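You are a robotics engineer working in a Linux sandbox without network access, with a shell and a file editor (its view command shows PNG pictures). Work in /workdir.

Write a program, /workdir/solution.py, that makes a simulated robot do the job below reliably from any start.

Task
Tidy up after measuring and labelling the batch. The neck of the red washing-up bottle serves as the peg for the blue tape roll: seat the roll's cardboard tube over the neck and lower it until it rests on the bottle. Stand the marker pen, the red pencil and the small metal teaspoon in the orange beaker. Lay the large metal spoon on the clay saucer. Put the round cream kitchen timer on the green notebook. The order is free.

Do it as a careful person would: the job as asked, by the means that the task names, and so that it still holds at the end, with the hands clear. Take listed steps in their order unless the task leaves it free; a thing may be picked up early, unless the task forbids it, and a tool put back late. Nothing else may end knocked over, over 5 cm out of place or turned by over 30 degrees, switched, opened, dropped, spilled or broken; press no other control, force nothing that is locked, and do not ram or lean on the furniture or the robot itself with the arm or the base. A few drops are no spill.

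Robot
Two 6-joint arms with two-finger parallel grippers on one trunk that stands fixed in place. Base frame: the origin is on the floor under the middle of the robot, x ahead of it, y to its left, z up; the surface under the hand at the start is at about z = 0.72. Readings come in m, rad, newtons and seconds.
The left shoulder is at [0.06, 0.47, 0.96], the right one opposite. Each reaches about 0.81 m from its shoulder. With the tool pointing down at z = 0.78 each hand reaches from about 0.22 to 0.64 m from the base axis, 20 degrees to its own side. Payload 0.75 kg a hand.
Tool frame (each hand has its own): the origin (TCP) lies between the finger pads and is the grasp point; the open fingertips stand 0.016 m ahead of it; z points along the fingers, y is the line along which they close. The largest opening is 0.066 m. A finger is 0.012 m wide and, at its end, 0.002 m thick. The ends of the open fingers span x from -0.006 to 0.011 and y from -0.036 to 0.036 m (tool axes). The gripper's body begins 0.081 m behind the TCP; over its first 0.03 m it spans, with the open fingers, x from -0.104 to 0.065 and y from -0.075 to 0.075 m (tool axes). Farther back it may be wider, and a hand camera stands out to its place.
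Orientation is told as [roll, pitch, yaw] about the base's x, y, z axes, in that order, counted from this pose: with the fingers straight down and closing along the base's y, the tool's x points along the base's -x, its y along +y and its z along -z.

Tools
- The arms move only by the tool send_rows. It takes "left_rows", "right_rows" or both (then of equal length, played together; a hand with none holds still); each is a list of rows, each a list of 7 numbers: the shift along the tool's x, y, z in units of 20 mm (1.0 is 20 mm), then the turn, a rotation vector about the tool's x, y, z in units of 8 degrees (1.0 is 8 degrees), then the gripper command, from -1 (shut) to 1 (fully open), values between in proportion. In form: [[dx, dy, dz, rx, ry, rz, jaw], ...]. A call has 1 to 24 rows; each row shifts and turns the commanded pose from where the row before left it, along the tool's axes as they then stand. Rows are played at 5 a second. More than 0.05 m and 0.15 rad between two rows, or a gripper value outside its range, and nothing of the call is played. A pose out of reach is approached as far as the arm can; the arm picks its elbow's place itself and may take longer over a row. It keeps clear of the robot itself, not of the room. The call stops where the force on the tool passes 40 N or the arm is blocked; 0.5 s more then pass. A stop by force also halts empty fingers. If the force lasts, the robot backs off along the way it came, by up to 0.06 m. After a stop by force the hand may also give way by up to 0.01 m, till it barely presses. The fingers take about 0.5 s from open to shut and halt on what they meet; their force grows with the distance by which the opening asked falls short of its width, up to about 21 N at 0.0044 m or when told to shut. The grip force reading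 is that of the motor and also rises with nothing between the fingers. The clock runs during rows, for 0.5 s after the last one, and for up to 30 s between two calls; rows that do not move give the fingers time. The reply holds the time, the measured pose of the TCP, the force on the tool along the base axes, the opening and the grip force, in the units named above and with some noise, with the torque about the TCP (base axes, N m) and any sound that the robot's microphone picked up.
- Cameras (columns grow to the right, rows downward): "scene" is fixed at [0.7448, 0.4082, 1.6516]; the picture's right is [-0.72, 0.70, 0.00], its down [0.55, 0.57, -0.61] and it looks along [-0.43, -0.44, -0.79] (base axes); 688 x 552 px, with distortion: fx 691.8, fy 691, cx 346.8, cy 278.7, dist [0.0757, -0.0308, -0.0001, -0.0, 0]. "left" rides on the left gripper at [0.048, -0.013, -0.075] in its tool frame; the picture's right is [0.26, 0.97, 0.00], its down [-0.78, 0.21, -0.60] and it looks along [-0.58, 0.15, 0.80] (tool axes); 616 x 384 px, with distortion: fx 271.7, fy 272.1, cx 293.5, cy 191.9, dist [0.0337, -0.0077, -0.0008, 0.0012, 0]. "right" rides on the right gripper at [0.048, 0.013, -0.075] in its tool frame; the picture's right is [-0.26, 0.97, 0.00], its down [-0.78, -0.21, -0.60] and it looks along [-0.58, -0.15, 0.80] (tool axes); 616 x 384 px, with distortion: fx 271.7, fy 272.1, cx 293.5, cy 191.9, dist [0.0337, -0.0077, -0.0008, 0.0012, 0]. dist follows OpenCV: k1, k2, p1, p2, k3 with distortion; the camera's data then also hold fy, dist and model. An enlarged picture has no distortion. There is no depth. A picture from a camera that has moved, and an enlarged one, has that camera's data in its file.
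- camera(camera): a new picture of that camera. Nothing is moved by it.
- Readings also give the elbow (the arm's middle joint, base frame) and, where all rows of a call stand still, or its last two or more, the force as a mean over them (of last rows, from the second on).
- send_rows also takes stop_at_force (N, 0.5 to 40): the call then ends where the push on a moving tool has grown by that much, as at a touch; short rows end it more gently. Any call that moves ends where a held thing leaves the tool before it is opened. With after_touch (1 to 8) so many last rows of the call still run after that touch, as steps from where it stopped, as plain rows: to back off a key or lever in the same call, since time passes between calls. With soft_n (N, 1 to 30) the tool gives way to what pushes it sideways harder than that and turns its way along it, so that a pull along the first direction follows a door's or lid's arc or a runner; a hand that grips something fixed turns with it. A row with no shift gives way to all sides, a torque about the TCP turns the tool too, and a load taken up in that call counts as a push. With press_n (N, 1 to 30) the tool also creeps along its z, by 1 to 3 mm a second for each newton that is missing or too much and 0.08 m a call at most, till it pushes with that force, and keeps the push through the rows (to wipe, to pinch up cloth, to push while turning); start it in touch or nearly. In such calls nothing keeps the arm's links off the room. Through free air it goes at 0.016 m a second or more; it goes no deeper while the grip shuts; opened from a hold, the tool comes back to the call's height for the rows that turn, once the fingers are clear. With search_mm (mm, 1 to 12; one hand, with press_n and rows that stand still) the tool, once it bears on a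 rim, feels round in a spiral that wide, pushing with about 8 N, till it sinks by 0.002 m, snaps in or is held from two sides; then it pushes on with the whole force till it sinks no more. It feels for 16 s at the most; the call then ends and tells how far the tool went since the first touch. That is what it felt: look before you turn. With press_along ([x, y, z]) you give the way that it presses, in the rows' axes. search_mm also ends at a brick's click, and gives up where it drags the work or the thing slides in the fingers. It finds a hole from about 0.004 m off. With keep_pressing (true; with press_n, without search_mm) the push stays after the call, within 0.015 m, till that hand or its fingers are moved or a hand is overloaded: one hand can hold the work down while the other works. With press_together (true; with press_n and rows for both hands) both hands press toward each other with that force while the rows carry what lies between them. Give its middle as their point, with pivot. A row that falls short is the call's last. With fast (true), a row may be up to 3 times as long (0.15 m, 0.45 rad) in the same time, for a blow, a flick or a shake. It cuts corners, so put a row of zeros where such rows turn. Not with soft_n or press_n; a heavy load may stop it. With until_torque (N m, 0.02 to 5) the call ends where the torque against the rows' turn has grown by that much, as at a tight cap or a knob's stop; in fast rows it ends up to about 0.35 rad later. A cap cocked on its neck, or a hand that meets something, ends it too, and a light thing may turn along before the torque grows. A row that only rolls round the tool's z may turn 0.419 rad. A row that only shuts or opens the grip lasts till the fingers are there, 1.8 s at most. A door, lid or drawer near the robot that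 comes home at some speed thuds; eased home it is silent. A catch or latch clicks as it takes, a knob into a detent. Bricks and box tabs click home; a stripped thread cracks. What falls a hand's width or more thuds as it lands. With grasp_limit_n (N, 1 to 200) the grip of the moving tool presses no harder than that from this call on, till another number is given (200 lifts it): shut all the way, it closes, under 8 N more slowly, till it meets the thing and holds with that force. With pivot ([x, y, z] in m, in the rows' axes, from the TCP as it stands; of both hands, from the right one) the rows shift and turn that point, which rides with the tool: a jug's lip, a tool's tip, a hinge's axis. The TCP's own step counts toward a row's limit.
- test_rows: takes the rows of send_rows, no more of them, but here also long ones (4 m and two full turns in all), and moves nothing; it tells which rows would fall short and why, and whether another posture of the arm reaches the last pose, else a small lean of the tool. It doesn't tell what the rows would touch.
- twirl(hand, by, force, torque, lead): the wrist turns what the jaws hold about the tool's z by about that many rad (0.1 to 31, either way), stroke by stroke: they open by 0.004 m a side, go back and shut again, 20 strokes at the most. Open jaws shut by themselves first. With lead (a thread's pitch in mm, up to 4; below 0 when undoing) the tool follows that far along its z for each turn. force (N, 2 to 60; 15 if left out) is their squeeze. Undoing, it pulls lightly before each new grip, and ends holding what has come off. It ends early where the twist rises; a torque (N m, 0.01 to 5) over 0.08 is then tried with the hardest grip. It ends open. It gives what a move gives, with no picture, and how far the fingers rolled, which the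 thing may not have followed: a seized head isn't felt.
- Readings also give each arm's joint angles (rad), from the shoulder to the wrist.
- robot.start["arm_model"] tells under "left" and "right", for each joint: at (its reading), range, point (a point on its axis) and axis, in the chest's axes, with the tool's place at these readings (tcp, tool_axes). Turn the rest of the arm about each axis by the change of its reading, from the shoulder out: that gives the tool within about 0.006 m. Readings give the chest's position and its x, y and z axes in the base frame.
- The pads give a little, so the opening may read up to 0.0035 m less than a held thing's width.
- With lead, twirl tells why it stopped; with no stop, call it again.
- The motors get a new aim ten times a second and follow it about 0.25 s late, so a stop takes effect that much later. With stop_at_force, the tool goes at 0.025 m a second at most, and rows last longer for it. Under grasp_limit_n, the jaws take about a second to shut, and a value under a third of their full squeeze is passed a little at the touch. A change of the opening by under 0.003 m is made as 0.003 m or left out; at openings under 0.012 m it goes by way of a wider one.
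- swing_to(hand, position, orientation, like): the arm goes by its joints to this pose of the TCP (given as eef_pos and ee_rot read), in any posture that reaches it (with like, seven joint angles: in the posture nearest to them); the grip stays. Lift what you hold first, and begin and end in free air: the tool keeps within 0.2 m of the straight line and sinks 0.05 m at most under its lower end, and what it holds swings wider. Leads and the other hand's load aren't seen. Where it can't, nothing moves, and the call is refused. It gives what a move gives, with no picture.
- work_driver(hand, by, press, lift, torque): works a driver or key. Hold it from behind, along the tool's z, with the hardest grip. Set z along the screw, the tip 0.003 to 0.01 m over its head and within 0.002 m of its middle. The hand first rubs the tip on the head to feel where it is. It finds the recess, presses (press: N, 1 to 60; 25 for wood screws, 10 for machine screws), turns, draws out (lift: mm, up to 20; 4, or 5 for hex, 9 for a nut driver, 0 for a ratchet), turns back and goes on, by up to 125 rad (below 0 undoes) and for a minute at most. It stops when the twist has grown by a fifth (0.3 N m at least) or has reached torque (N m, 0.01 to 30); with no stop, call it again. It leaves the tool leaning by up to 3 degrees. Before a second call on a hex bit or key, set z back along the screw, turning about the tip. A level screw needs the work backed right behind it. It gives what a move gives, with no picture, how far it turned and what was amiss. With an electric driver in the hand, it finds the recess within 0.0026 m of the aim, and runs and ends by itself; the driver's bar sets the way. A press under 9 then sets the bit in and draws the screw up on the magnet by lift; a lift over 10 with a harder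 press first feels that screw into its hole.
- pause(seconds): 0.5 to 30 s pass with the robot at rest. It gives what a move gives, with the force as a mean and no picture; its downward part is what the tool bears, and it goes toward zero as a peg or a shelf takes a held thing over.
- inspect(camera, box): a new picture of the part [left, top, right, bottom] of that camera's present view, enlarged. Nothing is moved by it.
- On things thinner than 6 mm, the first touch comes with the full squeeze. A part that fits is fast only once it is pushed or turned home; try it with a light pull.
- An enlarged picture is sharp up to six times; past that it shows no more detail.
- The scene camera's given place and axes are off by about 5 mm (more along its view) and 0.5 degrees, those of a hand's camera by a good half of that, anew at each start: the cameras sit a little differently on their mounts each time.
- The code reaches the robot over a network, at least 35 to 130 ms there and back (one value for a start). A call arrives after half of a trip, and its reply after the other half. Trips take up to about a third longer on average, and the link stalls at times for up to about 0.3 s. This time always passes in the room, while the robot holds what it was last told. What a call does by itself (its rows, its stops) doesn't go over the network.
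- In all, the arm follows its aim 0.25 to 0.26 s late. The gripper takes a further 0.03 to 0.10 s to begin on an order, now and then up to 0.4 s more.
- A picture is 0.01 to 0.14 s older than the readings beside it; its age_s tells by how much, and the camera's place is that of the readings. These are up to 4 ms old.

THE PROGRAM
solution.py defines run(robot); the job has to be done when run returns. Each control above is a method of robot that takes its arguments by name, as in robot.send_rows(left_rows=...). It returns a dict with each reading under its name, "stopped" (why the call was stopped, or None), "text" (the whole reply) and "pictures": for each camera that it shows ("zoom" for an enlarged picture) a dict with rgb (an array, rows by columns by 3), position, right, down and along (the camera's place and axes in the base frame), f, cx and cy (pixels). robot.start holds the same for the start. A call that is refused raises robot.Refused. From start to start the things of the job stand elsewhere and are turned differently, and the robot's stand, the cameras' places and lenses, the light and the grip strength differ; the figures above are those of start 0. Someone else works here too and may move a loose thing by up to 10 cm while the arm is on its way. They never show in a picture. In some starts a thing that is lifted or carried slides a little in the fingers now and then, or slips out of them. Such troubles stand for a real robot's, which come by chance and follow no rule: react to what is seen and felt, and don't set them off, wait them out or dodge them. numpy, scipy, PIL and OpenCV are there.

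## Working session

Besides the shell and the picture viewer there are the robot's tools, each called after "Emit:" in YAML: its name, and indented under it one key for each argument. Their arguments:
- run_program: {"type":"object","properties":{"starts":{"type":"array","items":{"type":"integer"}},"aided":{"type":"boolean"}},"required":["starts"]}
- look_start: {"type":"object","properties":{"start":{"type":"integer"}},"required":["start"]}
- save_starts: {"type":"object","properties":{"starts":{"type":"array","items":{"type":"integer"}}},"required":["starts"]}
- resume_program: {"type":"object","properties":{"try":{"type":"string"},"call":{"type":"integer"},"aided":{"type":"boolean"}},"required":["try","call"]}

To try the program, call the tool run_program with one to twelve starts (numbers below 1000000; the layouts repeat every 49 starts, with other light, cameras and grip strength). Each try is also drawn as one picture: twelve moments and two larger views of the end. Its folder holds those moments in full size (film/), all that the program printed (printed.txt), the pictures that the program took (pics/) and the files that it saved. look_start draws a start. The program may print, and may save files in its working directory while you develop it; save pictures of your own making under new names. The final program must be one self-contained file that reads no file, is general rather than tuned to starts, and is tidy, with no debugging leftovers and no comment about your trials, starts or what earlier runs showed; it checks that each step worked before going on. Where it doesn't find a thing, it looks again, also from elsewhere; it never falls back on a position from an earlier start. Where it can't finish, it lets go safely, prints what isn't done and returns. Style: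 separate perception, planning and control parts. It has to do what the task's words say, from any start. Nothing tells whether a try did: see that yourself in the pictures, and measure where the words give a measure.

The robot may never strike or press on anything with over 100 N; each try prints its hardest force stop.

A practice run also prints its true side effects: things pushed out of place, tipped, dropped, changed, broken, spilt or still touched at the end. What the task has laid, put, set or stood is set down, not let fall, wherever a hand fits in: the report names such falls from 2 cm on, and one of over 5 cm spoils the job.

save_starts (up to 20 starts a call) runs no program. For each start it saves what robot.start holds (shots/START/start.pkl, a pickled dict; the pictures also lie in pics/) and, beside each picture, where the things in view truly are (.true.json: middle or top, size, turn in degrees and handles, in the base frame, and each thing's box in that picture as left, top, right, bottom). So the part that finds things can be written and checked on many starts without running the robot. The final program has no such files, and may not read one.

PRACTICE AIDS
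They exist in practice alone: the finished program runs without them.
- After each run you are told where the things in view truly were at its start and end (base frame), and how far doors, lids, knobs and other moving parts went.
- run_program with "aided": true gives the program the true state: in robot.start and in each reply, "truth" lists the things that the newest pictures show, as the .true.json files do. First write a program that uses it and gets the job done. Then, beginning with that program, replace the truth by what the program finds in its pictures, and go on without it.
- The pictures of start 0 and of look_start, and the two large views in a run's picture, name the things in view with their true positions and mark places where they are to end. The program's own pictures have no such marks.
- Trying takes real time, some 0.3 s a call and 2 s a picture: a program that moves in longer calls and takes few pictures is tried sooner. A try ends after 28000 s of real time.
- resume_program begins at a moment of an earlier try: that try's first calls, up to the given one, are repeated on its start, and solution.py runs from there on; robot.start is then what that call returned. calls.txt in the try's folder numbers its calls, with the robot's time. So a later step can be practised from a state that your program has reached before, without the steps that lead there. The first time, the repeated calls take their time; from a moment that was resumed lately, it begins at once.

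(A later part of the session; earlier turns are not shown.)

```bash
cd /workdir && cat src/p6_ctrl.py; cat dev/debug.py
```

```text
# ======================================================================================
# Control
# ======================================================================================

class Arm:
    """Moves one arm by its joints, making up for the play that friction leaves in them."""

    SIGNS = {"left": np.array([-1, 1, 1, -1, 1, -1]), "right": np.ones(6)}
    SLACK = np.array([0.001, 0.001, 0.0012, 0.003, 0.003, 0.005])

    def __init__(self, rig, side):
        self.rig, self.side = rig, side
        self.shoulder = np.array([0.06, 0.47 if side == "left" else -0.47, 0.96])
        self.nominal = self.model = Kinematics(self.shoulder)
        self.aim, self.jaw = self.q, 1.0
        self.lag, self.adrift = self.usual_lag(self.q), False

    def reading(self, name):
        return self.rig.reply[f"{self.side}_{name}"]

    @property
    def read_pose(self):
        return pose(Rotation.from_euler("xyz", self.reading("ee_rot")).as_matrix() @ DOWN, self.reading("eef_pos"))

    @property
    def q(self):
        """Joint readings, sharpened by the finer reading of the tool's pose."""
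        q = np.delete(self.reading("joint angles"), 2) * self.SIGNS[self.side]
        weight = np.r_[[1.0] * 3, [4.0] * 3]
        J = self.nominal.jacobian(q) * weight[:, None]
        miss = twist_between(self.nominal.forward(q), self.read_pose) * weight
        return q + np.linalg.solve(J.T @ J + 0.1 * np.eye(6), J.T @ miss)

    @property
    def pose(self):
        return self.model.forward(self.q)

    @property
    def opening(self):
        return self.reading("gripper_width")

    def rows(self, aims):
        T = self.nominal.forward(np.vstack([self.aim, aims]))
        step = inverse(T[:-1]) @ T[1:]
        return np.c_[step[:, :3, 3] / 0.02, to_rotvec(step[:, :3, :3]) / np.radians(8), np.full(len(step), self.jaw)]

    def play(self, aims, **options):
        """Send joint aims, one for each row."""
        for first in range(0, len(aims), 24):
            part = aims[first:first + 24]
            self.rig.call("send_rows", **{f"{self.side}_rows": self.rows(part).tolist()}, **options)
            self.aim = part[-1]
            if self.rig.reply["stopped"]:
                self.aim, self.lag, self.adrift = self.q, self.usual_lag(self.q), True
                raise Trouble(f"the {self.side} arm was stopped: {self.rig.reply['stopped']}")

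    @staticmethod
    def usual_lag(q):
        """Reading minus aim, for joints that last moved backward and forward. Friction grows with the load."""
        reach = abs(0.62 * np.sin(q[1] + 0.2) + 0.38 * np.sin(q[1] + q[2]))
        return np.array([[0.002, 0.010 + 0.026 * reach ** 2, 0.006, 0.004, 0.005, 0.004],
                         [-0.002, -0.009, -0.008, -0.004, -0.003, -0.004]])

    def in_rows(self, start, end):
        """Aims from one to another in even steps, each short enough for a row."""
        for parts in range(1, 100):
            aims = np.linspace(start, end, parts + 1)
            T = self.nominal.forward(aims)
            twists = twist_between(T[:-1], T[1:])
            if max(norm(twists[:, :3]).max() / 0.145, norm(twists[:, 3:]).max() / 0.048, np.abs(aims[1] - start).max() / 0.2) < 1:
                return list(aims[1:])

    def follow(self, path, speed=0.2):
        """Go through postures at a speed (m/s), starting and ending softly."""
        corners = np.vstack([self.q, path])
        along = np.r_[0, np.cumsum(effort(np.diff(corners, axis=0)) + 1e-9)]
        count = int(1.25 * along[-1] / (0.2 * speed)) + 1
        pace = np.minimum(np.minimum(np.arange(count) + 0.5, count - 0.5 - np.arange(count)), 2.5)
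        marks = np.cumsum(pace) / pace.sum() * along[-1]
        aims, reached, way = [self.aim], corners[0].copy(), np.zeros(6)
        for mark in marks:
            q = np.array([np.interp(mark, along, joint) for joint in corners.T])
            moves = np.abs(q - reached) > self.SLACK
            way[moves], reached[moves] = np.sign(q - reached)[moves], q[moves]
            gone = np.clip(mark / 0.1 - 0.5, 0, 1)
            lag = (1 - gone) * self.lag + gone * self.usual_lag(q)
            aims += self.in_rows(aims[-1], np.where(way == 0, aims[-1], reached - np.where(way > 0, lag[1], lag[0])))
        self.play(np.array(aims[1:]))
        surprise = np.where(way == 0, 0, self.q - self.aim - np.where(way > 0, lag[1], lag[0]))
        self.lag = lag + surprise
        self.adrift |= effort(self.lag - self.usual_lag(q)).max() > 0.03

    def settle(self, T, within=0.0012, tries=6):
        """Correct the last millimetres toward a pose; its position counts more than its turn."""
        weight = np.r_[[0.06] * 3, [1.0] * 3]
        for _ in range(tries):
            miss = twist_between(self.pose, T) * weight
            if norm(miss[3:]) < within and norm(miss[:3]) < 1.5 * within:
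                return
            J = self.model.jacobian(self.q) * weight[:, None]
            self.follow([self.q + np.linalg.solve(J.T @ J + 0.04 ** 2 * np.eye(6), J.T @ miss)], 0.05)

    def relax(self):
        """Stop pressing on whatever the tool has met. Friction holds the arm where it is."""
        self.lag = self.usual_lag(self.q)
        self.play(np.array(self.in_rows(self.aim, self.q - self.lag.mean(0))))

    def retake_aim(self):
        """After the arm was stopped or held back, the robot's aim is not known exactly; a swing on the spot sets it anew."""
        q = self.q
        T = self.nominal.forward(q)
        turned = Rotation.from_matrix(T[:3, :3] @ DOWN).as_euler("xyz")
        joints = np.insert(q * self.SIGNS[self.side], 2, 0)
        self.rig.call("swing_to", hand=self.side, position=T[:3, 3].tolist(), orientation=turned.tolist(), like=joints.tolist())
        self.aim, self.lag, self.adrift = q, self.usual_lag(q), False

    def set_jaws(self, opening, **options):
        self.jaw = 2 * np.clip(opening / FULL_OPENING, 0, 1) - 1
        self.play(np.array([self.aim] * 2), **options)

    def balls(self):
        """Balls that cover the whole arm as it stands."""
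        hand = carried(self.pose, np.vstack(hand_balls(self.side, self.opening)))
        return np.vstack([hand, link_balls(self.model, self.q)])


class Rig:
    """The robot: its arms, its cameras and what is known of their errors."""

    def __init__(self, robot):
        self.robot, self.reply = robot, robot.start
        self.arms = {side: Arm(self, side) for side in SIDES}
        pictures = robot.start["pictures"]
        mounts = {side: inverse(arm.read_pose) @ told_pose(pictures[side]) for side, arm in self.arms.items()}
        shoulders = {side: arm.shoulder for side, arm in self.arms.items()}
        self.calibration = Calibration(told_pose(pictures["scene"]), shoulders, mounts)
        self.overview = View(pictures["scene"], self.calibration.scene)
        self.lenses = {side: View(pictures[side], mounts[side]) for side in SIDES}
        for side, lens in self.lenses.items():
            lens.hide(np.vstack(hand_balls(side, FULL_OPENING)))
        self.grain, self.cameras = None, []

    def ask(self, name, **arguments):
        try:
            return getattr(self.robot, name)(**arguments)
        except self.robot.Refused as refusal:
            raise Trouble(f"the robot refused {name}: {refusal}") from refusal

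    def call(self, name, **arguments):
        self.reply = self.ask(name, **arguments)

    def view(self, picture, side, q=None):
        """A view without the arms. Its camera's pose keeps up with the calibration."""
        view = View(picture, self.calibration.camera(side, q))
        self.cameras.append((view.T, side, q))
        for arm in self.arms.values():
            view.hide(arm.balls())
        return view

    def scene_view(self, points, enlarged=None):
        """An enlarged scene picture round these points, put together from parts where one is too coarse."""
        pixels, size = self.overview.project(points), self.overview.size
        pixels = np.clip(pixels[pixels[:, 0] > -999], 0, size)
        low, high = pixels.min(0), pixels.max(0)
        part = (size * np.clip(((high - low) / size).max(), 1 / 6, 1 / (enlarged or 1))).astype(int)
        starts = [np.linspace(a, b - s, int(np.ceil((b - a - s) / (s - 8))) + 1) if b - a > s + 1 else [(a + b - s) / 2]
                  for a, b, s in zip(low, high, part)]
        corners = [np.clip(corner, 0, size - part).astype(int) for corner in product(*starts)]
        counts = [((pixels >= c) & (pixels <= c + part)).all(1).sum() for c in corners]
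        pictures = [self.ask("inspect", camera="scene", box=np.r_[c, c + part].tolist())["pictures"]["zoom"]
                    for c, count in zip(corners, counts) if count >= 0.1 * max(counts)]
        return self.view(stitched(pictures), "scene")

    def hand_view(self, arm):
        """A picture from a hand. Where it shows enough of the table, it also improves the calibration."""
        view = self.view(self.ask("camera", camera=arm.side)["pictures"][arm.side], arm.side, arm.q)
        scene, doubt = self.calibration.scene, self.calibration.doubt(arm.side, arm.q)
        rays = self.grain.register(view, scene, doubt, 55) or self.grain.register(view, scene, 0.01 + 1.5 * doubt, 90)
        if rays:
            self.calibration.add(arm.side, arm.q, *rays)
            for each in self.arms.values():
                each.model = self.calibration.model(each.side)
            for T, side, q in self.cameras:
                T[:] = self.calibration.camera(side, q)
        return view


# ---------------- development hooks (not part of the final program)
import pickle,time,traceback
LOG=open('log.txt','w');DUMP=[];T0=time.time();_print=print
def log(*a): _print('%4.0f'%(time.time()-T0),*a,file=LOG,flush=True)
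def print(*a): _print(*a);log('PRINT',*[str(x).replace('; the commanded pose is now the measured one','') for x in a])
NAMES={'bottle':'washing-up liquid','beaker':'orange beaker','timer':'kitchen timer','tape':'masking tape','saucer':'plant saucer','notebook':'notebook','marker':'marker pen','pencil':'pencil','spoon':'spoon','teaspoon':'teaspoon'}
def mm(v,f='%.0f'): return ','.join(f%(x*1000) for x in np.ravel(v))
class Spy:
    def __init__(s,r): s.r=r;s.start=r.start;s.Refused=r.Refused;s.n=0;s.truth={t['name']:t for t in r.start.get('truth',[])}
    def __getattr__(s,name):
        def f(**k):
            out=getattr(s.r,name)(**k);s.n+=1
            for t in out.get('truth',[]) or []: s.truth[t['name']]=t
            if 'icrophone' in out.get('text',''): log('   SOUND call',s.n,[l[:120] for l in out['text'].split('\n') if 'icrophone' in l])
            return out
        return f
def true_of(name):
    t=WORKER[0].rig.robot.truth.get(NAMES.get(name))
    return 'true %s yaw %s tilt %s'%(mm(np.subtract(t['centre'],UP*TABLE)),t.get('yaw'),t.get('tilt')) if t else ''
def pack(v):
    g=min(1,255/np.percentile(v.rgb[::4,::4],99.9))
    return dict(rgb=cv2.imencode('.jpg',np.clip(np.where(v.rgb>0,np.maximum(v.rgb*g,3),0),0,255).astype(np.uint8),[cv2.IMWRITE_JPEG_QUALITY,97,cv2.IMWRITE_JPEG_SAMPLING_FACTOR,cv2.IMWRITE_JPEG_SAMPLING_FACTOR_444])[1],T=v.T.copy(),focal=v.focal,centre=v.centre,lens=v.lens,source=('hand' if v.lens.any() else 'scene',None),mask=cv2.imencode('.png',(v.range>0).astype(np.uint8))[1])
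LASTV=[None];NOTE=[];DEPTH=[0]
def dump(w,views,kind):
    if LASTV[0] is not views[0]:
        W=WORKER[0];LASTV[0]=views[0]
        DUMP.append(dict(kind=kind,call=W.rig.robot.n,views=[pack(v) for v in views],poses=dict(w.poses),hosts=dict(w.hosts),doubted=set(w.doubted),held=W.held,hold=W.hold,truth=dict(W.rig.robot.truth),tools={a.side:a.pose for a in W.arms}))
    return len(DUMP)-1
def noting(f,tag):
    def new(*a,**k):
        s=f(*a,**k);NOTE.append('%s %.2f/%.1f'%(tag,s.fit,s.shown));return s
    return new
search=noting(search,'s');_nearby=World.nearby
def nearby(w,name,views):
    h=judge(w.shapes[name],views,w.poses[name]);s=_nearby(w,name,views);NOTE[:]=['here %.2f/%.1f other %.2f by %.0f'%(h.fit,h.shown,s.fit,1000*displacement(w.shapes[name],s.T,w.poses[name]))];return s
World.nearby=nearby
def watch(kind):
    old=getattr(World,kind)
    def new(w,name,views,*a,**k):
        n=dump(w,views,kind);before=w.poses.get(name);host=w.hosts.get(name);wit=len(w.witnesses.get(name,[]))
        if not DEPTH[0]: NOTE.clear()
        DEPTH[0]+=1
        try: old(w,name,views,*a,**k)
        finally: DEPTH[0]-=1
        DUMP[n]['after']=dict(w.poses)
        if DEPTH[0]: return
        T=w.poses.get(name);d=0 if before is None or T is None else displacement(w.shapes[name],before,T)
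        if kind=='confirm' and (wit or host=='beaker') and w.hosts.get(name)==host and w.knows(name) and d==0: return
        if kind=='confirm' and host!='beaker': s=judge(w.shapes[name],w.unobscured(name,views),T);NOTE.append('%.2f'%s.fit)
        if kind=='track' and not NOTE and d<0.002: return
        if kind=='find' and before is None and T is not None and (n==0 or len(w.witnesses[name])>2 and float(NOTE[-1][2:6])>0.62): return
        log('  #%d'%n,kind,name,*NOTE,*(['at',mm(T[:3,3]-UP*TABLE),'yaw %.0f'%np.degrees(bearing(T[:3,0])),'moved %.1f'%(d*1000)] if T is not None else []),'' if w.knows(name) else 'DOUBT',true_of(name) if d>0.004 or not w.knows(name) else '')
    setattr(World,kind,new)
for kind in ('track','find','confirm','refine'): watch(kind)
_sih=search_in_hand
CEN={'timer':0.017,'tape':0.0125,'spoon':0.0085,'teaspoon':0.0065,'marker':0.009,'pencil':0.00375}
def resid(W,T):
    t=W.rig.robot.truth.get(NAMES[W.held]);host=[c.host for c in W.chores if c.thing==W.held][0];h=W.rig.robot.truth.get(NAMES[host])
    if not t or not h: return ''
    d=t['centre']+(W.world.poses[host][:3,3]-h['centre'])*[1,1,0]-apply(T,UP[None]*CEN[W.held])[0]
    return '%s tilt%+.0f'%(mm(d),t['tilt']-np.degrees(np.arccos(np.clip(T[2,2],-1,1))))
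def search_in_hand(shape,views,tool,hold):
    W=WORKER[0];n=dump(W.world,[RAW[0],views[1]],'hand');h=_sih(shape,views,tool,hold);tw=twist_between(hold,h);DUMP[n]['in_hand']=tool@h
    log('  #%d'%n,'in hand %.2f'%judge(shape,views,tool@h).fit,'resid',resid(W,tool@hold),*(['-> shift',mm(tw[3:]),'swing %.0f'%np.degrees(tw[1]),'resid',resid(W,tool@h)] if tw.any() and norm(tw[3:])>0.0015 else []));return h
RAW=[None];_sv=Rig.scene_view
def scene_view(r,*a): RAW[0]=_sv(r,*a);return RAW[0]
Rig.scene_view=scene_view
_retake=Arm.retake_aim
def retake_aim(a):
    p=a.pose;_retake(a);log('   retake',a.side,'moved',mm(a.pose[:3,3]-p[:3,3]))
Arm.retake_aim=retake_aim
_cheapest=cheapest
def cheapest(planners,*a,**k):
    p=_cheapest(planners,*a,**k)
    log('PLAN',planners[0].chore.thing,'' if planners[0].goal is None else 'relay',*((p.side,'%.1f'%p.cost,np.round(p.genes[:3],2)) if p else ['none']));return p
def moved(kind):
    old=getattr(Worker,kind)
    def new(w,chore,arm,*a):
        r=old(w,chore,arm,*a)
        log('  ',kind,'call',w.rig.robot.n,'w',mm(arm.opening,'%.1f') if kind=='take' else '',true_of(chore.thing),'' if kind=='take' else 'thought '+mm(apply(w.world.poses[chore.thing],UP[None]*w.world.shapes[chore.thing].height/2)-UP*TABLE));return r
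    setattr(Worker,kind,new)
for kind in ('take','set_down'): moved(kind)
_jaws=Arm.set_jaws
def set_jaws(a,o,**k):
    _jaws(a,o,**k)
    if o==0: log('   shut call',a.rig.robot.n,'w',mm(a.opening,'%.1f'),'tcp',mm(a.pose[:3,3]-UP*TABLE))
Arm.set_jaws=set_jaws
WORKER=[None];_init=Worker.__init__
def __init__(s,robot): WORKER[0]=s;_init(s,robot)
Worker.__init__=__init__
_run=run
def run(robot):
    try: _run(Spy(robot))
    except Exception: log(traceback.format_exc());raise
    finally:
        import resource
        pickle.dump(DUMP,open('dump.pkl','wb'));log('end, calls',WORKER[0].rig.robot.n,'MB',resource.getrusage(resource.RUSAGE_SELF).ru_maxrss//1024)
```

```bash
cd /workdir && cat src/p7_job.py
```

```text
# ======================================================================================
# The job
# ======================================================================================

PARK = np.array([0, -0.9, 2.2, 0, 1.6, 0])


class Worker:
    """Looks, plans and moves, one chore and one arm at a time, and checks each step."""

    ROUNDS, ATTEMPTS = 3, 5

    def __init__(self, robot):
        self.rig, self.world, self.chores = Rig(robot), World(), all_chores()
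        self.arms = list(self.rig.arms.values())
        self.held, self.hold, self.taken_from = None, None, None
        self.tours, self.backdrop = 0, None

    # ---------------------------------------------------------------- moving

    def space(self, arm, extra=()):
        load = carried(self.hold, self.world.shapes[self.held].balls) if self.held else NO_BALLS
        return Space(arm.side, arm.model, self.world.obstacles(arm.side, [self.held]) + list(extra), arm.opening, load)

    def go(self, arm, q, extra=()):
        if arm.adrift:
            with tolerated():
                arm.retake_aim()
        arm.follow(self.space(arm, extra).route(arm.q, q), 0.2 if self.held else 0.3)

    def slide(self, arm, poses, speed):
        """Take the tool straight from pose to pose."""
        path = [arm.q]
        for T in poses:
            path += list(line(arm.model, path[-1], T))
        arm.follow(path[1:], speed)

    def rise(self, arm, height):
        self.slide(arm, [shift(UP * height) @ arm.pose], 0.08)

    def park(self, arm):
        """Out of the way and out of the scene camera's sight, with the jaws open."""
        other = next(each for each in self.arms if each is not arm)
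        for attempt in range(3):
            with tolerated():
                if attempt:
                    self.rise(arm, 0.04)
                if effort(arm.q - PARK) > 0.05:
                    self.go(arm, PARK, as_prisms(other.balls()[::2]))
                if arm.jaw < 1:
                    arm.set_jaws(FULL_OPENING)
                return
        raise Trouble(f"the {arm.side} arm cannot get out of the way")

    # ---------------------------------------------------------------- looking

    def table_view(self):
        area = raster((0.17, -0.62), (0.78, 0.45), 0.02).reshape(-1, 3)
        self.backdrop = self.rig.scene_view(np.vstack([area, area[area[:, 0] > 0.45] + UP * 0.22]), 3)
        return self.backdrop

    def tour(self, arm, targets, count, calibrating=False):
        """Hand pictures that show the targets from close by or, while calibrating, teach most about the arm."""
        self.tours += 1
        postures, sharpness = lookouts(self.space(arm), self.rig.lenses[arm.side], targets, self.tours)
        views, wanted = [], np.ones(len(targets))
        for k in range(count):
            if not sharpness.any():
                break
            worth = -0.25 * effort(postures - arm.q)
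            if calibrating:
                worth += np.log(np.minimum((sharpness > 0).sum(1), 200) + 1) * (1.2 if k < 3 else 0.7)
                worth += np.log(self.rig.calibration.doubt(arm.side, postures))
            else:
                worth += np.log(sharpness @ wanted + 1e-6)
                wanted *= 1 - sharpness[worth.argmax()]
            q, eyes = postures[worth.argmax()], self.rig.calibration.camera(arm.side, postures)[:, :3, 3]
            apart = (effort(postures - q) if calibrating else norm(eyes - eyes[worth.argmax()])) > 0.12
            postures, sharpness = postures[apart], sharpness[apart]
            with tolerated():
                self.go(arm, q)
                views.append(self.rig.hand_view(arm))
        self.park(arm)
        return views

    def explore(self):
        """Find everything, and learn where the hands truly are."""
        rig, world = self.rig, self.world
        for arm in self.arms:
            self.park(arm)
        before = self.table_view()
        world.survey([before], world.things)
        rig.grain = GrainMap(before)
        for name in world.poses:
            rig.grain.leave_out(corners_of(world.solids(name)))
        grain = rig.grain.points[::25, ::25][rig.grain.seen[::25, ::25]]
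        views = [view for arm in self.arms for view in self.tour(arm, grain, 8, calibrating=True)]
        self.world = world = World()
        world.survey([before] + views, world.shapes)
        world.survey([self.table_view()], world.things)
        self.seek(world.shapes)
        world.unexplored.clear()

    def seek(self, names):
        """Look from several sides at those of these things that are little known, and sweep the table for missing ones."""
        views = self.make_sure(names)
        missing = [name for name in names if not self.world.knows(name)]
        if missing:
            table = raster((0.2, -0.6), (0.7, 0.42), 0.03).reshape(-1, 3)
            views += [view for arm in self.arms for view in self.tour(arm, table, 6)]
            self.world.survey([self.table_view()] + views, missing)
            self.make_sure(missing)

    def make_sure(self, names):
        world, views = self.world, []
        for name in names:
            if world.knows(name) and name not in BYSTANDERS and len(world.witnesses[name]) < 3:
                arm = self.rig.arms["left" if world.poses[name][1, 3] > 0 else "right"]
                views += self.tour(arm, corners_of(world.solids(name))[::6], 3)
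                world.refine(name, [self.table_view()] + views)
        return views

    def look(self, arm, name, at_load=False):
        """Look closely at a thing and, if asked, at how the hand holds its load. Tells how far the thing has moved."""
        world, before = self.world, self.world.poses[name]
        points = np.vstack([before[:3, 3] + circle(12) * 0.15, corners_of(world.solids(name)), arm.pose[:3, 3] + UP * 0.04])
        for _ in range(2):
            hand, scene = self.rig.hand_view(arm), self.rig.scene_view(points)
            if at_load:
                views = world.unobscured(self.held, [scene.since(self.backdrop), hand.colour_blind()], name)
                self.hold = search_in_hand(world.shapes[self.held], views, arm.pose, self.hold)
            if self.held:
                world.poses[self.held] = arm.pose @ self.hold
            if name == self.held:
                return 0.0
            world.track(name, [scene, hand], follow=self.held is not None)
            if world.knows(name):
                return displacement(world.shapes[name], before, world.poses[name])
        raise Trouble(f"the {name} is not where it was")

    # ---------------------------------------------------------------- taking and setting down

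    def replan(self, chore, arm, plan, goal):
        """The plan as it fits the newest look, or a new one if it has become much worse."""
        planner = Planner(self.world, chore, arm, goal)
        kept = planner.plan(plan.genes, self.hold)
        if kept.cost < min(plan.cost + 2, HOPELESS):
            return replace(kept, cost=plan.cost)
        plan = cheapest([planner], self.hold)
        if plan is None:
            raise Trouble(f"the {arm.side} arm has no way to move the {chore.thing}")
        return plan

    def take(self, chore, arm, plan, goal):
        world = self.world
        for _ in range(5):
            self.go(arm, plan.taking[0])
            self.look(arm, chore.thing)
            plan = self.replan(chore, arm, plan, goal)
            if effort(plan.taking[0] - arm.q) < 0.04:
                break
        else:
            raise Trouble(f"there is no steady way to take the {chore.thing}")
        arm.set_jaws(chore.opening)
        self.close_in(chore, arm, plan, 0.028)
        self.look(arm, chore.thing)
        if self.close_in(chore, arm, plan, 0.008) > 0.004 or not self.grip(chore, arm, plan):
            world.bad_grasps[chore.thing].append(plan.hold)
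            raise Trouble(f"the {arm.side} hand did not get the {chore.thing}")
        self.taken_from = world.poses[chore.thing]
        hold = inverse(arm.pose) @ self.taken_from
        self.held, self.hold = chore.thing, pose(plan.hold[:3, :3], np.where(EY, plan.hold[:3, 3], hold[:3, 3]))
        self.rise(arm, 0.05)
        self.check_grip(arm)
        return plan

    def close_in(self, chore, arm, plan, short):
        """Bring the tool to its grasp, but for a distance short of it. Tells by how much it misses that place."""
        grasp = self.world.poses[chore.thing] @ inverse(plan.hold)
        T = shift(unit(chore.approach(grasp)) * short) @ grasp
        self.slide(arm, [T], 0.06)
        if short > 0:
            arm.settle(T)
        return norm(arm.pose[:3, 3] - T[:3, 3])

    def grip(self, chore, arm, plan):
        """Go the last bit and shut the jaws in two steps, so that they meet the thing softly. Tells whether they have it."""
        self.close_in(chore, arm, plan, -chore.dive)
        arm.relax()
        arm.set_jaws(chore.widths[1])
        arm.set_jaws(0)
        return chore.widths[0] < arm.opening < chore.widths[1]

    def check_grip(self, arm):
        """The jaws tell whether the load is still there, and whether a flat handle has rolled over in them."""
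        if arm.opening < EMPTY:
            raise Trouble(f"the {self.held} has slipped out of the grip")
        if arm.opening < 0.0035:
            self.hold = rolled_flat(self.world.shapes[self.held], self.hold)

    def set_down(self, chore, arm, plan, goal):
        world, watched = self.world, chore.host if goal is None else chore.thing
        for _ in range(6):
            plan = self.replan(chore, arm, plan, goal)
            self.go(arm, plan.setting[0])
            self.check_grip(arm)
            world.poses[self.held] = arm.pose @ self.hold
            moved = self.look(arm, watched, at_load=True) > 0.006
            plan = self.replan(chore, arm, plan, goal)
            if moved or effort(plan.setting[0] - arm.q) > 0.04:
                continue
            *way, final, first, second = arm.model.forward(plan.setting)
            self.slide(arm, way[:1], 0.06)
            arm.settle(way[0], 0.002)
            self.slide(arm, way[1:], 0.08)
            arm.settle(way[-1], 0.002, 3)
            self.check_grip(arm)
            if self.look(arm, watched) < chore.play:
                break
            self.slide(arm, way[::-1], 0.08)
        else:
            raise Trouble(f"the {watched} does not stay in place")
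        self.slide(arm, [final], 0.04)
        arm.relax()
        self.check_grip(arm)
        if goal is None:
            world.suppose_on(chore.thing, chore.host, chore.rests(inverse(world.poses[chore.host]) @ arm.pose @ self.hold))
        else:
            world.suppose(chore.thing, goal)
        self.held = self.hold = None
        arm.set_jaws(chore.loosened)
        self.slide(arm, [first, second], 0.06)

    def back_off(self, arm):
        """Straight up, till the load is above whatever it is in or on."""
        height = 0.04
        if self.held:
            space, balls = self.space(arm), carried(arm.pose @ self.hold, self.world.shapes[self.held].balls)
            heights = np.arange(0.02, 0.16, 0.01)
            beside = np.vstack([np.zeros(3), circle(8) * 0.02])
            gaps = space.gap(carried(shift(beside + heights[:, None, None] * UP), balls)).min(1)
            height = heights[np.argmax(gaps > 0.005)]
        self.rise(arm, height)

    def recover(self, chore, arm):
        """What is still in the grip goes to its host by another way, or else back onto the table. Then the hand lets go."""
        goals = [None, None, self.taken_from, *free_places(self.world, chore.thing, 6)] if self.held else []
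        while self.held and arm.opening > EMPTY and goals:
            goal = goals.pop(0)
            with tolerated():
                self.back_off(arm)
                plan = cheapest([Planner(self.world, chore, arm, goal)], self.hold)
                if plan and (goal is not None or self.world.knows(chore.host)):
                    return self.set_down(chore, arm, plan, goal)
        if self.held:
            self.world.suppose(self.held, self.taken_from)
            self.held = self.hold = None
        if arm.opening < chore.loosened:
            arm.set_jaws(chore.loosened)
        self.back_off(arm)

    # ---------------------------------------------------------------- the whole

    def attempt(self, chore):
        """One move of a thing, and a look at what came of it."""
        self.seek([chore.host, chore.thing])
        for name in (chore.host, chore.thing):
            if not self.world.knows(name):
                raise Impasse(f"the {name} is not to be seen")
        if self.world.done(chore):
            return
        plan, goal = next_move(self.world, chore, self.arms)
        arm = self.rig.arms[plan.side]
        try:
            self.set_down(chore, arm, self.take(chore, arm, plan, goal), goal)
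        except Trouble as trouble:
            print(trouble)
            with tolerated():
                self.recover(chore, arm)
        self.park(arm)
        self.world.survey([self.table_view()], self.world.things)

    def work(self):
        self.explore()
        for chore in self.chores * self.ROUNDS:
            with tolerated(Impasse):
                for _ in range(self.ATTEMPTS):
                    if not self.world.done(chore):
                        self.attempt(chore)


def run(robot):
    worker = Worker(robot)
    with tolerated():
        worker.work()
    for chore in worker.chores:
        if not worker.world.done(chore):
            print(f"not done: the {chore.thing} is not known to be on or in the {chore.host}")
```

```bash
cd /workdir && cat src/p5_plan.py
```

```text
# ======================================================================================
# Planning: how to take each thing and how to set it down
# ======================================================================================

HOPELESS = 10.0


def shortfall(value, wish, least):
    """A cost that is 0 down to the wished value, 1 at the least value and hopeless below that."""
    lack = np.maximum(wish - value, 0) / (wish - least)
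    return np.minimum(lack, 1) ** 2 + (lack > 1) * (HOPELESS + 2 * lack)


def spread(gene, low, high):
    return low + gene * (high - low)


def half_turn(gene):
    return np.pi * (gene > 0.5)


def tilted(toward):
    """Rotations that tilt the vertical toward level vectors, by the angles that their lengths give."""
    return from_rotvec(np.cross(UP, toward).reshape(-1, 3)).reshape(toward.shape + (3,))


def pinch(axes, at, height, opening):
    """Tool poses with a point of a thing along x midway between the fingers, and their lowest corner at a height."""
    z = height + 0.0055 * np.abs(axes[:, 2, 0]) + (opening / 2 + 0.002) * np.abs(axes[:, 2, 1])
    tips = np.c_[at[:, 0], (at[:, 2] - z) * axes[:, 2, 1] / axes[:, 1, 1], z]
    return pose(axes, tips - axes @ [0.0025, 0, TIP])


@dataclass(eq=False)
class Chore:
    """A thing and the host where it belongs. Genes from 0 to 1 shape the grasp and the setting down;
    the fourth and fifth choose between half turns.
    grasps(genes) gives tool poses in the thing's frame and their cost. settings(genes, hold), for the thing's poses
    in the tool frame, gives its way (n, k, 4, 4) in the host's frame and the cost of that."""

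    thing: str
    host: str
    opening: float      # of the jaws before the grasp
    widths: tuple       # the readings of the jaws that a good grasp gives
    loosened: float     # of the jaws when they let go
    dive = 0.0          # how far past the planned grasp the fingers are sent, so that they meet the table
    snug = 0.0          # by how much less room than usual the hand has at the host
    play = 0.008        # how far the host may give way while the thing is lowered
    round = False

    def approach(self, tool):
        """The offset from which the hand comes to the grasp."""
        return UP * 0.06 + 0 * tool[..., :3, 2]

    def retreat(self, tool, thing):
        """Offsets (n, 2, 3) by which the hand leaves what it has set down."""
        return self.approach(tool)[:, None] * np.array([[0.5], [1.1]])

    def rests(self, T):
        """The poses in which the thing may come to rest, the likeliest first, when let go at pose T in the host's frame."""
        return T[None]


@dataclass(eq=False)
class StandStick(Chore):
    """Taken near one end, raised upright and put into the beaker with its foot on the floor."""

    half_length: float
    radius: float       # where it is taken
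    foot_radius: float
    insets: tuple       # how far from its end it may be taken
    roll: float
    either_way: bool
    dive: float
    play = 0.028

    def grasps(self, g):
        lean, roll = spread(g[:, 0], -0.6, 0.87), spread(g[:, 1], -self.roll, self.roll)
        end = half_turn(g[:, 3]) * self.either_way
        axes = turn(0, roll) @ tool_axes(end, lean, half_turn(g[:, 4]))
        at = np.outer((spread(g[:, 2], *self.insets) - self.half_length) * np.cos(end), EX) + UP * self.radius
        cost = (roll / self.roll) ** 2 + 0.6 * (lean / 0.87) ** 2 + 0.5 * (g[:, 2] - 0.5) ** 2
        return pinch(axes, at, 0.0 if self.dive else 0.002, self.opening), cost

    def settings(self, g, hold):
        tool = inverse(hold)
        down = np.outer(-np.sign(tool[:, 0, 3]), EX)
        ahead = unit(tool[:, :3, 2] * [0, 1, 1])
        upright = np.stack([ahead, np.cross(ahead, down), -down], 1)
        foot = level_vector(g[:, 1] * (0.03 - self.foot_radius), 2 * np.pi * g[:, 2])
        crossing = level_vector(g[:, 3] * (0.035 - self.radius), 2 * np.pi * g[:, 4])
        tilt = (crossing - foot) / BEAKER_RIM
        entry = level_vector(g[:, 5] * 0.02, 2 * np.pi * g[:, 6]) + UP * (BEAKER_RIM + 0.025)
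        early = np.linspace(1, 0, 6)[:, None]
        feet = early * entry[:, None] + (1 - early) * (foot + np.outer(BEAKER_FLOOR + spread(g[:, 8], 0.006, 0.014), UP))[:, None]
        axes = tilted(tilt[:, None] - early * EX * 0.45 * g[:, 7, None, None]) @ upright[:, None]
        ways = pose(axes, feet) @ shift(-down * self.half_length - UP * self.radius)[:, None]
        rolling = (norm(foot + crossing) / 0.04) ** 2 * self.either_way
        cost = 0.5 * np.maximum(1 - norm(tilt) / 0.25, 0) ** 2 + 0.4 * rolling + 0.3 * (g[:, [5, 7, 8]] ** 2).sum(1)
        return pose(turn(2, 2 * np.pi * g[:, 0]), np.zeros(3))[:, None] @ ways, cost

    def rests(self, T):
        upward = T[:3, 0] * np.sign(T[2, 0])
        foot = apply(T, self.radius * UP[None])[0] - upward * self.half_length
        toward = unit(upward * [1, 1, 0])
        to_rim = np.sqrt(max((foot @ toward) ** 2 + (0.0415 - self.radius) ** 2 - norm(foot[:2]) ** 2, 0)) - foot @ toward
        tipping = from_rotvec(np.cross(upward, unit(toward * to_rim + UP * (BEAKER_RIM - BEAKER_FLOOR))))
        return pose(tipping, np.r_[foot[:2], BEAKER_FLOOR]) @ shift(-foot) @ T[None]


class LaySpoon(Chore):
    """Taken by the edges of its handle and laid with the bowl on the saucer's floor and the handle on the rim."""

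    dive, snug = 0.002, 0.005

    def grasps(self, g):
        lean, roll, along = spread(g[:, 0], -0.75, 0.75), spread(g[:, 1], -0.6, 0.6), spread(g[:, 2], -0.058, -0.012)
        height = np.interp(along, [-0.06, -0.04, 0.0], [0.003, 0.006, 0.0135])
        axes = turn(0, roll) @ tool_axes(0.0, lean, half_turn(g[:, 4]))
        cost = 2.5 * (roll / 0.6) ** 2 + 0.6 * (lean / 0.75) ** 2 + (g[:, 2] - 0.3) ** 2
        cost += shortfall(height - 0.014 * np.abs(np.sin(roll)), 0.004, 0.001)
        return pinch(axes, np.c_[along, 0 * along, height], 0.0, self.opening), cost

    @staticmethod
    def lying(roll):
        bowl = pose(turn(1, 0.15) @ turn(0, roll), np.multiply.outer(0.007 * np.sin(roll) ** 2, UP) + [0.025, 0, 0.019])
        return bowl @ shift([-0.065, 0, -0.012])

    def settings(self, g, hold):
        roll, heights = spread(g[:, 1], -1.3, 1.3), np.array([0.06, 0.03, 0]) + 0.008 * g[:, 2:3]
        ways = pose(turn(2, 2 * np.pi * g[:, :1]), heights[..., None] * UP) @ self.lying(roll)[:, None]
        return ways, 1.5 * roll ** 2 + 0.4 * g[:, 2] ** 2

    def rests(self, T):
        return pose(turn(2, bearing(T[:3, 0]) + np.array([0, -0.1, 0.1])), -0.002 * UP) @ self.lying(0.0)


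class HangTape(Chore):
    """Taken by its wall and lowered over the bottle's neck onto the shoulder."""

    SEAT, snug, round = 0.128, 0.005, True

    def grasps(self, g):
        lean = spread(g[:, 1], -0.95, 0.95)
        axes = tool_axes(0.0, lean, half_turn(g[:, 4]))
        tips = np.outer(0.004 * np.sin(lean), EX) + [0, 0.047, 0.02] + axes[:, :, 2] * 0.011
        around = pose(turn(2, 2 * np.pi * g[:, 0]), np.zeros(3))
        return around @ pose(axes, tips - axes @ [0.0025, 0, TIP]), 0.8 * (lean / 0.95) ** 2

    def settings(self, g, hold):
        fingers = inverse(hold)[:, :3, 2] * [1, 1, 0]
        tilt = -fingers[:, None] * 0.5 * g[:, 1, None, None] * np.array([1, 1, 0.5, 0, 0])[:, None]
        heights = np.array([0.25, 0.21, 0.18, 0.155, self.SEAT]) + 0.04 * norm(tilt) + 0.008 * g[:, 2:3]
        ways = pose(turn(2, 2 * np.pi * g[:, :1]) @ tilted(tilt), heights[..., None] * UP)
        return ways, g[:, 1] ** 2 + g[:, 2] ** 2

    def retreat(self, tool, thing):
        outward = unit((tool[:, :3, 3] - thing[:, :3, 3]) * [1, 1, 0])
        return np.stack([UP * 0.03 + 0.003 * outward, UP * 0.045 + 0.03 * outward], 1)

    def rests(self, T):
        return pose(turn(0, [0, -0.25, 0.25, -0.5, 0.5]), self.SEAT * UP)


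class PutTimer(Chore):
    """Taken by its body, under the dial, and set on the middle of the notebook."""

    round = True

    def grasps(self, g):
        axes = tool_axes(2 * np.pi * g[:, 0], spread(g[:, 1], 0.55, 0.9), half_turn(g[:, 4]))
        tips = UP * 0.019 + axes[:, :, 2] * 0.007
        return pose(axes, tips - axes @ [0.0025, 0, TIP]), 0.8 * (g[:, 1] - 0.65) ** 2

    def settings(self, g, hold):
        aside = level_vector(0.025 * g[:, 1], 2 * np.pi * g[:, 2])
        return pose(turn(2, 2 * np.pi * g[:, :1]), aside[:, None] + np.outer([0.063, 0.038, 0.013], UP)), g[:, 1] ** 2

    def approach(self, tool):
        return -0.06 * tool[..., :3, 2]

    def rests(self, T):
        return shift([[T[0, 3], T[1, 3], 0.013]])


def all_chores():
    return [
        PutTimer("timer", "notebook", FULL_OPENING, (0.054, 0.0635), FULL_OPENING),
        HangTape("tape", "bottle", 0.036, (0.012, 0.022), 0.024),
        LaySpoon("spoon", "saucer", 0.024, (EMPTY, 0.013), 0.022),
        StandStick("teaspoon", "beaker", 0.024, (EMPTY, 0.012), 0.02, 0.07, 0.002, 0.012, (0.016, 0.03), 0.1, False, 0.003),
        StandStick("marker", "beaker", 0.034, (0.013, 0.023), 0.03, 0.0675, 0.009, 0.009, (0.012, 0.026), 0.35, True, 0.0),
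        StandStick("pencil", "beaker", 0.024, (0.003, 0.011), 0.02, 0.086, 0.00375, 0.004, (0.018, 0.055), 0.16, True, 0.003)]


@dataclass
class Plan:
    side: str
    genes: np.ndarray
    cost: float
    hold: np.ndarray        # the thing's pose in the tool frame
    taking: np.ndarray      # postures: hovering, halfway, grasping, lifted
    setting: np.ndarray     # postures from the entry to the release, and two of the retreat


class Planner:
    """Breeds grasps and settings of one chore for one arm, for the world as it is known now."""

    GRASP_GENES, GENES = 5, 14

    def __init__(self, world, chore, arm, goal=None):
        """With a goal, the thing is to be laid there on the table instead of on its host."""
        self.chore, self.side, self.model, self.goal = chore, arm.side, arm.model, goal
        self.thing, self.host = world.poses[chore.thing], world.poses.get(chore.host)
        self.load = world.shapes[chore.thing].balls
        self.bad_grasps = world.bad_grasps[chore.thing]
        self.around = self.beside_host = self.at_host = world.obstacles(arm.side, without=[chore.thing])
        if goal is None:
            self.beside_host = world.obstacles(arm.side, without=[chore.thing, chore.host])
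            self.at_host = self.beside_host + shrunk(world.solids(chore.host), chore.snug)

    def ways(self, genes, holds):
        if self.goal is None:
            ways, cost = self.chore.settings(genes[:, self.GRASP_GENES:], holds)
            return self.host @ ways, cost
        turned = pose(turn(2, 2 * np.pi * genes[:, -1:] * self.chore.round), np.outer([0.05, 0.025, 0.001], UP))
        return self.goal @ turned, 0.0

    def stroke(self, T):
        """The easier of the two postures for each series of tool poses (n, k, 4, 4), and its strain."""
        q = self.model.solve_near(T[:, None], self.model.solve(T[:, T.shape[1] // 2])[:, :, None])
        others = np.delete(np.minimum(q - self.model.LOW, self.model.HIGH - q), 2, -1).min((-1, -2))
        strain = (shortfall(others, 0.25, 0.05) + 2 * shortfall(q[..., 2].min(-1), 1.05, 0.5)
                  + shortfall(-q[..., 2].max(-1), -2.35, -2.75) + 0.05 * np.abs(q[..., 3]).max(-1) ** 2
                  + shortfall(-np.abs(np.diff(q[..., 3])).max(-1), -0.15, -0.6))
        best = strain.argmin(1)
        return q[np.arange(len(q)), best], strain.min(1)

    def rate(self, genes, hold=None):
        """Cost, hold and postures for each set of genes. With a hold given, the thing is in the hand already,
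        and less room will do."""
        chore, count = self.chore, len(genes)
        if hold is None:
            grasps, cost = chore.grasps(genes)
            holds, tool = inverse(grasps), self.thing @ grasps
            back = chore.approach(tool)
            taking, strain = self.stroke(shift(np.stack([back, back / 2, 0 * back, UP * 0.05 + 0 * back], 1)) @ tool[:, None])
            cost = cost + strain + sum(1.5 * np.exp(-np.square((holds - bad)[:, :3] / [0.25, 0.25, 0.25, 0.025]).sum((1, 2)))
                                       for bad in self.bad_grasps)
        else:
            holds, cost, taking = np.broadcast_to(hold, (count, 4, 4)), np.zeros(count), np.zeros((count, 0, 6))
        ways, awkward = self.ways(genes, holds)
        tools = ways @ inverse(holds)[:, None]
        leaving = shift(chore.retreat(tools[:, -1], ways[:, -1])) @ tools[:, -1:]
        setting, strain = self.stroke(np.concatenate([tools, leaving], 1))
        cost = cost + awkward + strain + 0.7 * effort(taking[:, -1:] - setting[:, :1]).sum(1) ** 2

        chosen = np.argsort(np.maximum(cost, HOPELESS), kind="stable")[:300]
        crowding = np.full(count, 1e3)
        hand, load = Space(self.side, self.model, self.at_host, chore.loosened), carried(ways[chosen], self.load)
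        gaps = [hand.clearance(setting[chosen], at_table=self.goal is not None).min(1), hand.gap(load[:, :-1]).min(1) + 0.003,
                replace(hand, prisms=self.beside_host).gap(load[:, -1]) + 0.003]
        if hold is None:
            hand = Space(self.side, self.model, self.around, chore.opening)
            gaps.append(np.minimum(hand.clearance(taking[chosen, 1:], at_table=True).min(1),
                                   replace(hand, opening=FULL_OPENING).clearance(taking[chosen, 0]) - 0.005))
        crowding[chosen] = sum(1.5 * shortfall(gap, 0.016, 0.002 if hold is None else -0.002) for gap in gaps)
        return cost + crowding, holds, taking, setting

    def plan(self, genes, hold=None):
        return Plan(self.side, genes, *(part[0] for part in self.rate(genes[None], hold)))

    def best(self, hold=None, seed=0):
        chance = np.random.default_rng(seed)
        genes = chance.random((3000, self.GENES))
        for size in np.geomspace(0.25, 0.02, 16):
            genes = genes[np.argsort(self.rate(genes, hold)[0])]
            kinds = (genes[:, 3:5] > 0.5) @ [1, 2]
            elders = np.vstack([genes[kinds == kind][:8] for kind in range(4)])
            young, mates = elders[chance.integers(len(elders), size=(2, 268))]
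            young = np.where(chance.random(young.shape) < 0.15, mates, young)
            young = young + chance.normal(0, size, young.shape) * (chance.random(young.shape) < 0.4)
            young = np.where(chance.random(young.shape) < 0.03, chance.random(young.shape), young)
            genes = np.vstack([elders, np.where(chance.random(young.shape) < 0.5, young % 1, np.clip(young, 0, 1))])
        return self.plan(genes[self.rate(genes, hold)[0].argmin()], hold)


def cheapest(planners, hold=None, good=3.0):
    """The best plan of some planners, which try again while it is not good. None if all are hopeless."""
    plans = []
    for seed in range(3):
        plans += [planner.best(hold, seed) for planner in planners]
        best = min(plans, key=lambda plan: plan.cost)
        if best.cost < good:
            break
    return best if best.cost < HOPELESS else None


def free_places(world, name, count):
    """Poses on the middle of the table, within reach of both arms, where a thing has room."""
    chance = np.random.default_rng(0)
    poses = pose(turn(2, chance.uniform(-np.pi, np.pi, 400)), chance.uniform([0.3, -0.25, TABLE], [0.52, 0.25, TABLE], (400, 3)))
    room = least_gap(world.obstacles("left", without=[name]), carried(poses, world.shapes[name].balls))
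    return poses[np.argsort(-np.minimum(room, 0.04) + 0.02 * np.abs(poses[:, 1, 3]))[:count]]


def next_move(world, chore, arms):
    """A plan that brings a thing to its host, or else to a place on the table from where one does, and that place."""
    plan = cheapest([Planner(world, chore, arm) for arm in arms])
    if plan:
        return plan, None
    for place in free_places(world, chore.thing, 10):
        later = copy(world)
        later.poses = {**world.poses, chore.thing: place}
        plan = cheapest([Planner(world, chore, arm, place) for arm in arms])
        if plan and cheapest([Planner(later, chore, arm) for arm in arms]):
            return plan, place
    raise Impasse(f"no arm has a way to move the {chore.thing}")


def rolled_flat(shape, hold):
    """The hold of a flat handle that has rolled over between the pads, which now lie on its faces."""
    gripped = shape.balls[np.argsort(norm(shape.balls[:, :3] - inverse(hold)[:3, 3]))[:3], :3]
    face = unit(UP - EX * np.polyfit(gripped[:, 0], gripped[:, 2], 1)[0])
    pad = hold[1, :3] * np.copysign(1, hold[1, :3] @ face)
    roll = from_rotvec(unit(np.cross(face, pad)) * np.arccos(min(face @ pad, 1)))
    return hold @ pose(roll, gripped[0]) @ shift(-gripped[0])
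```

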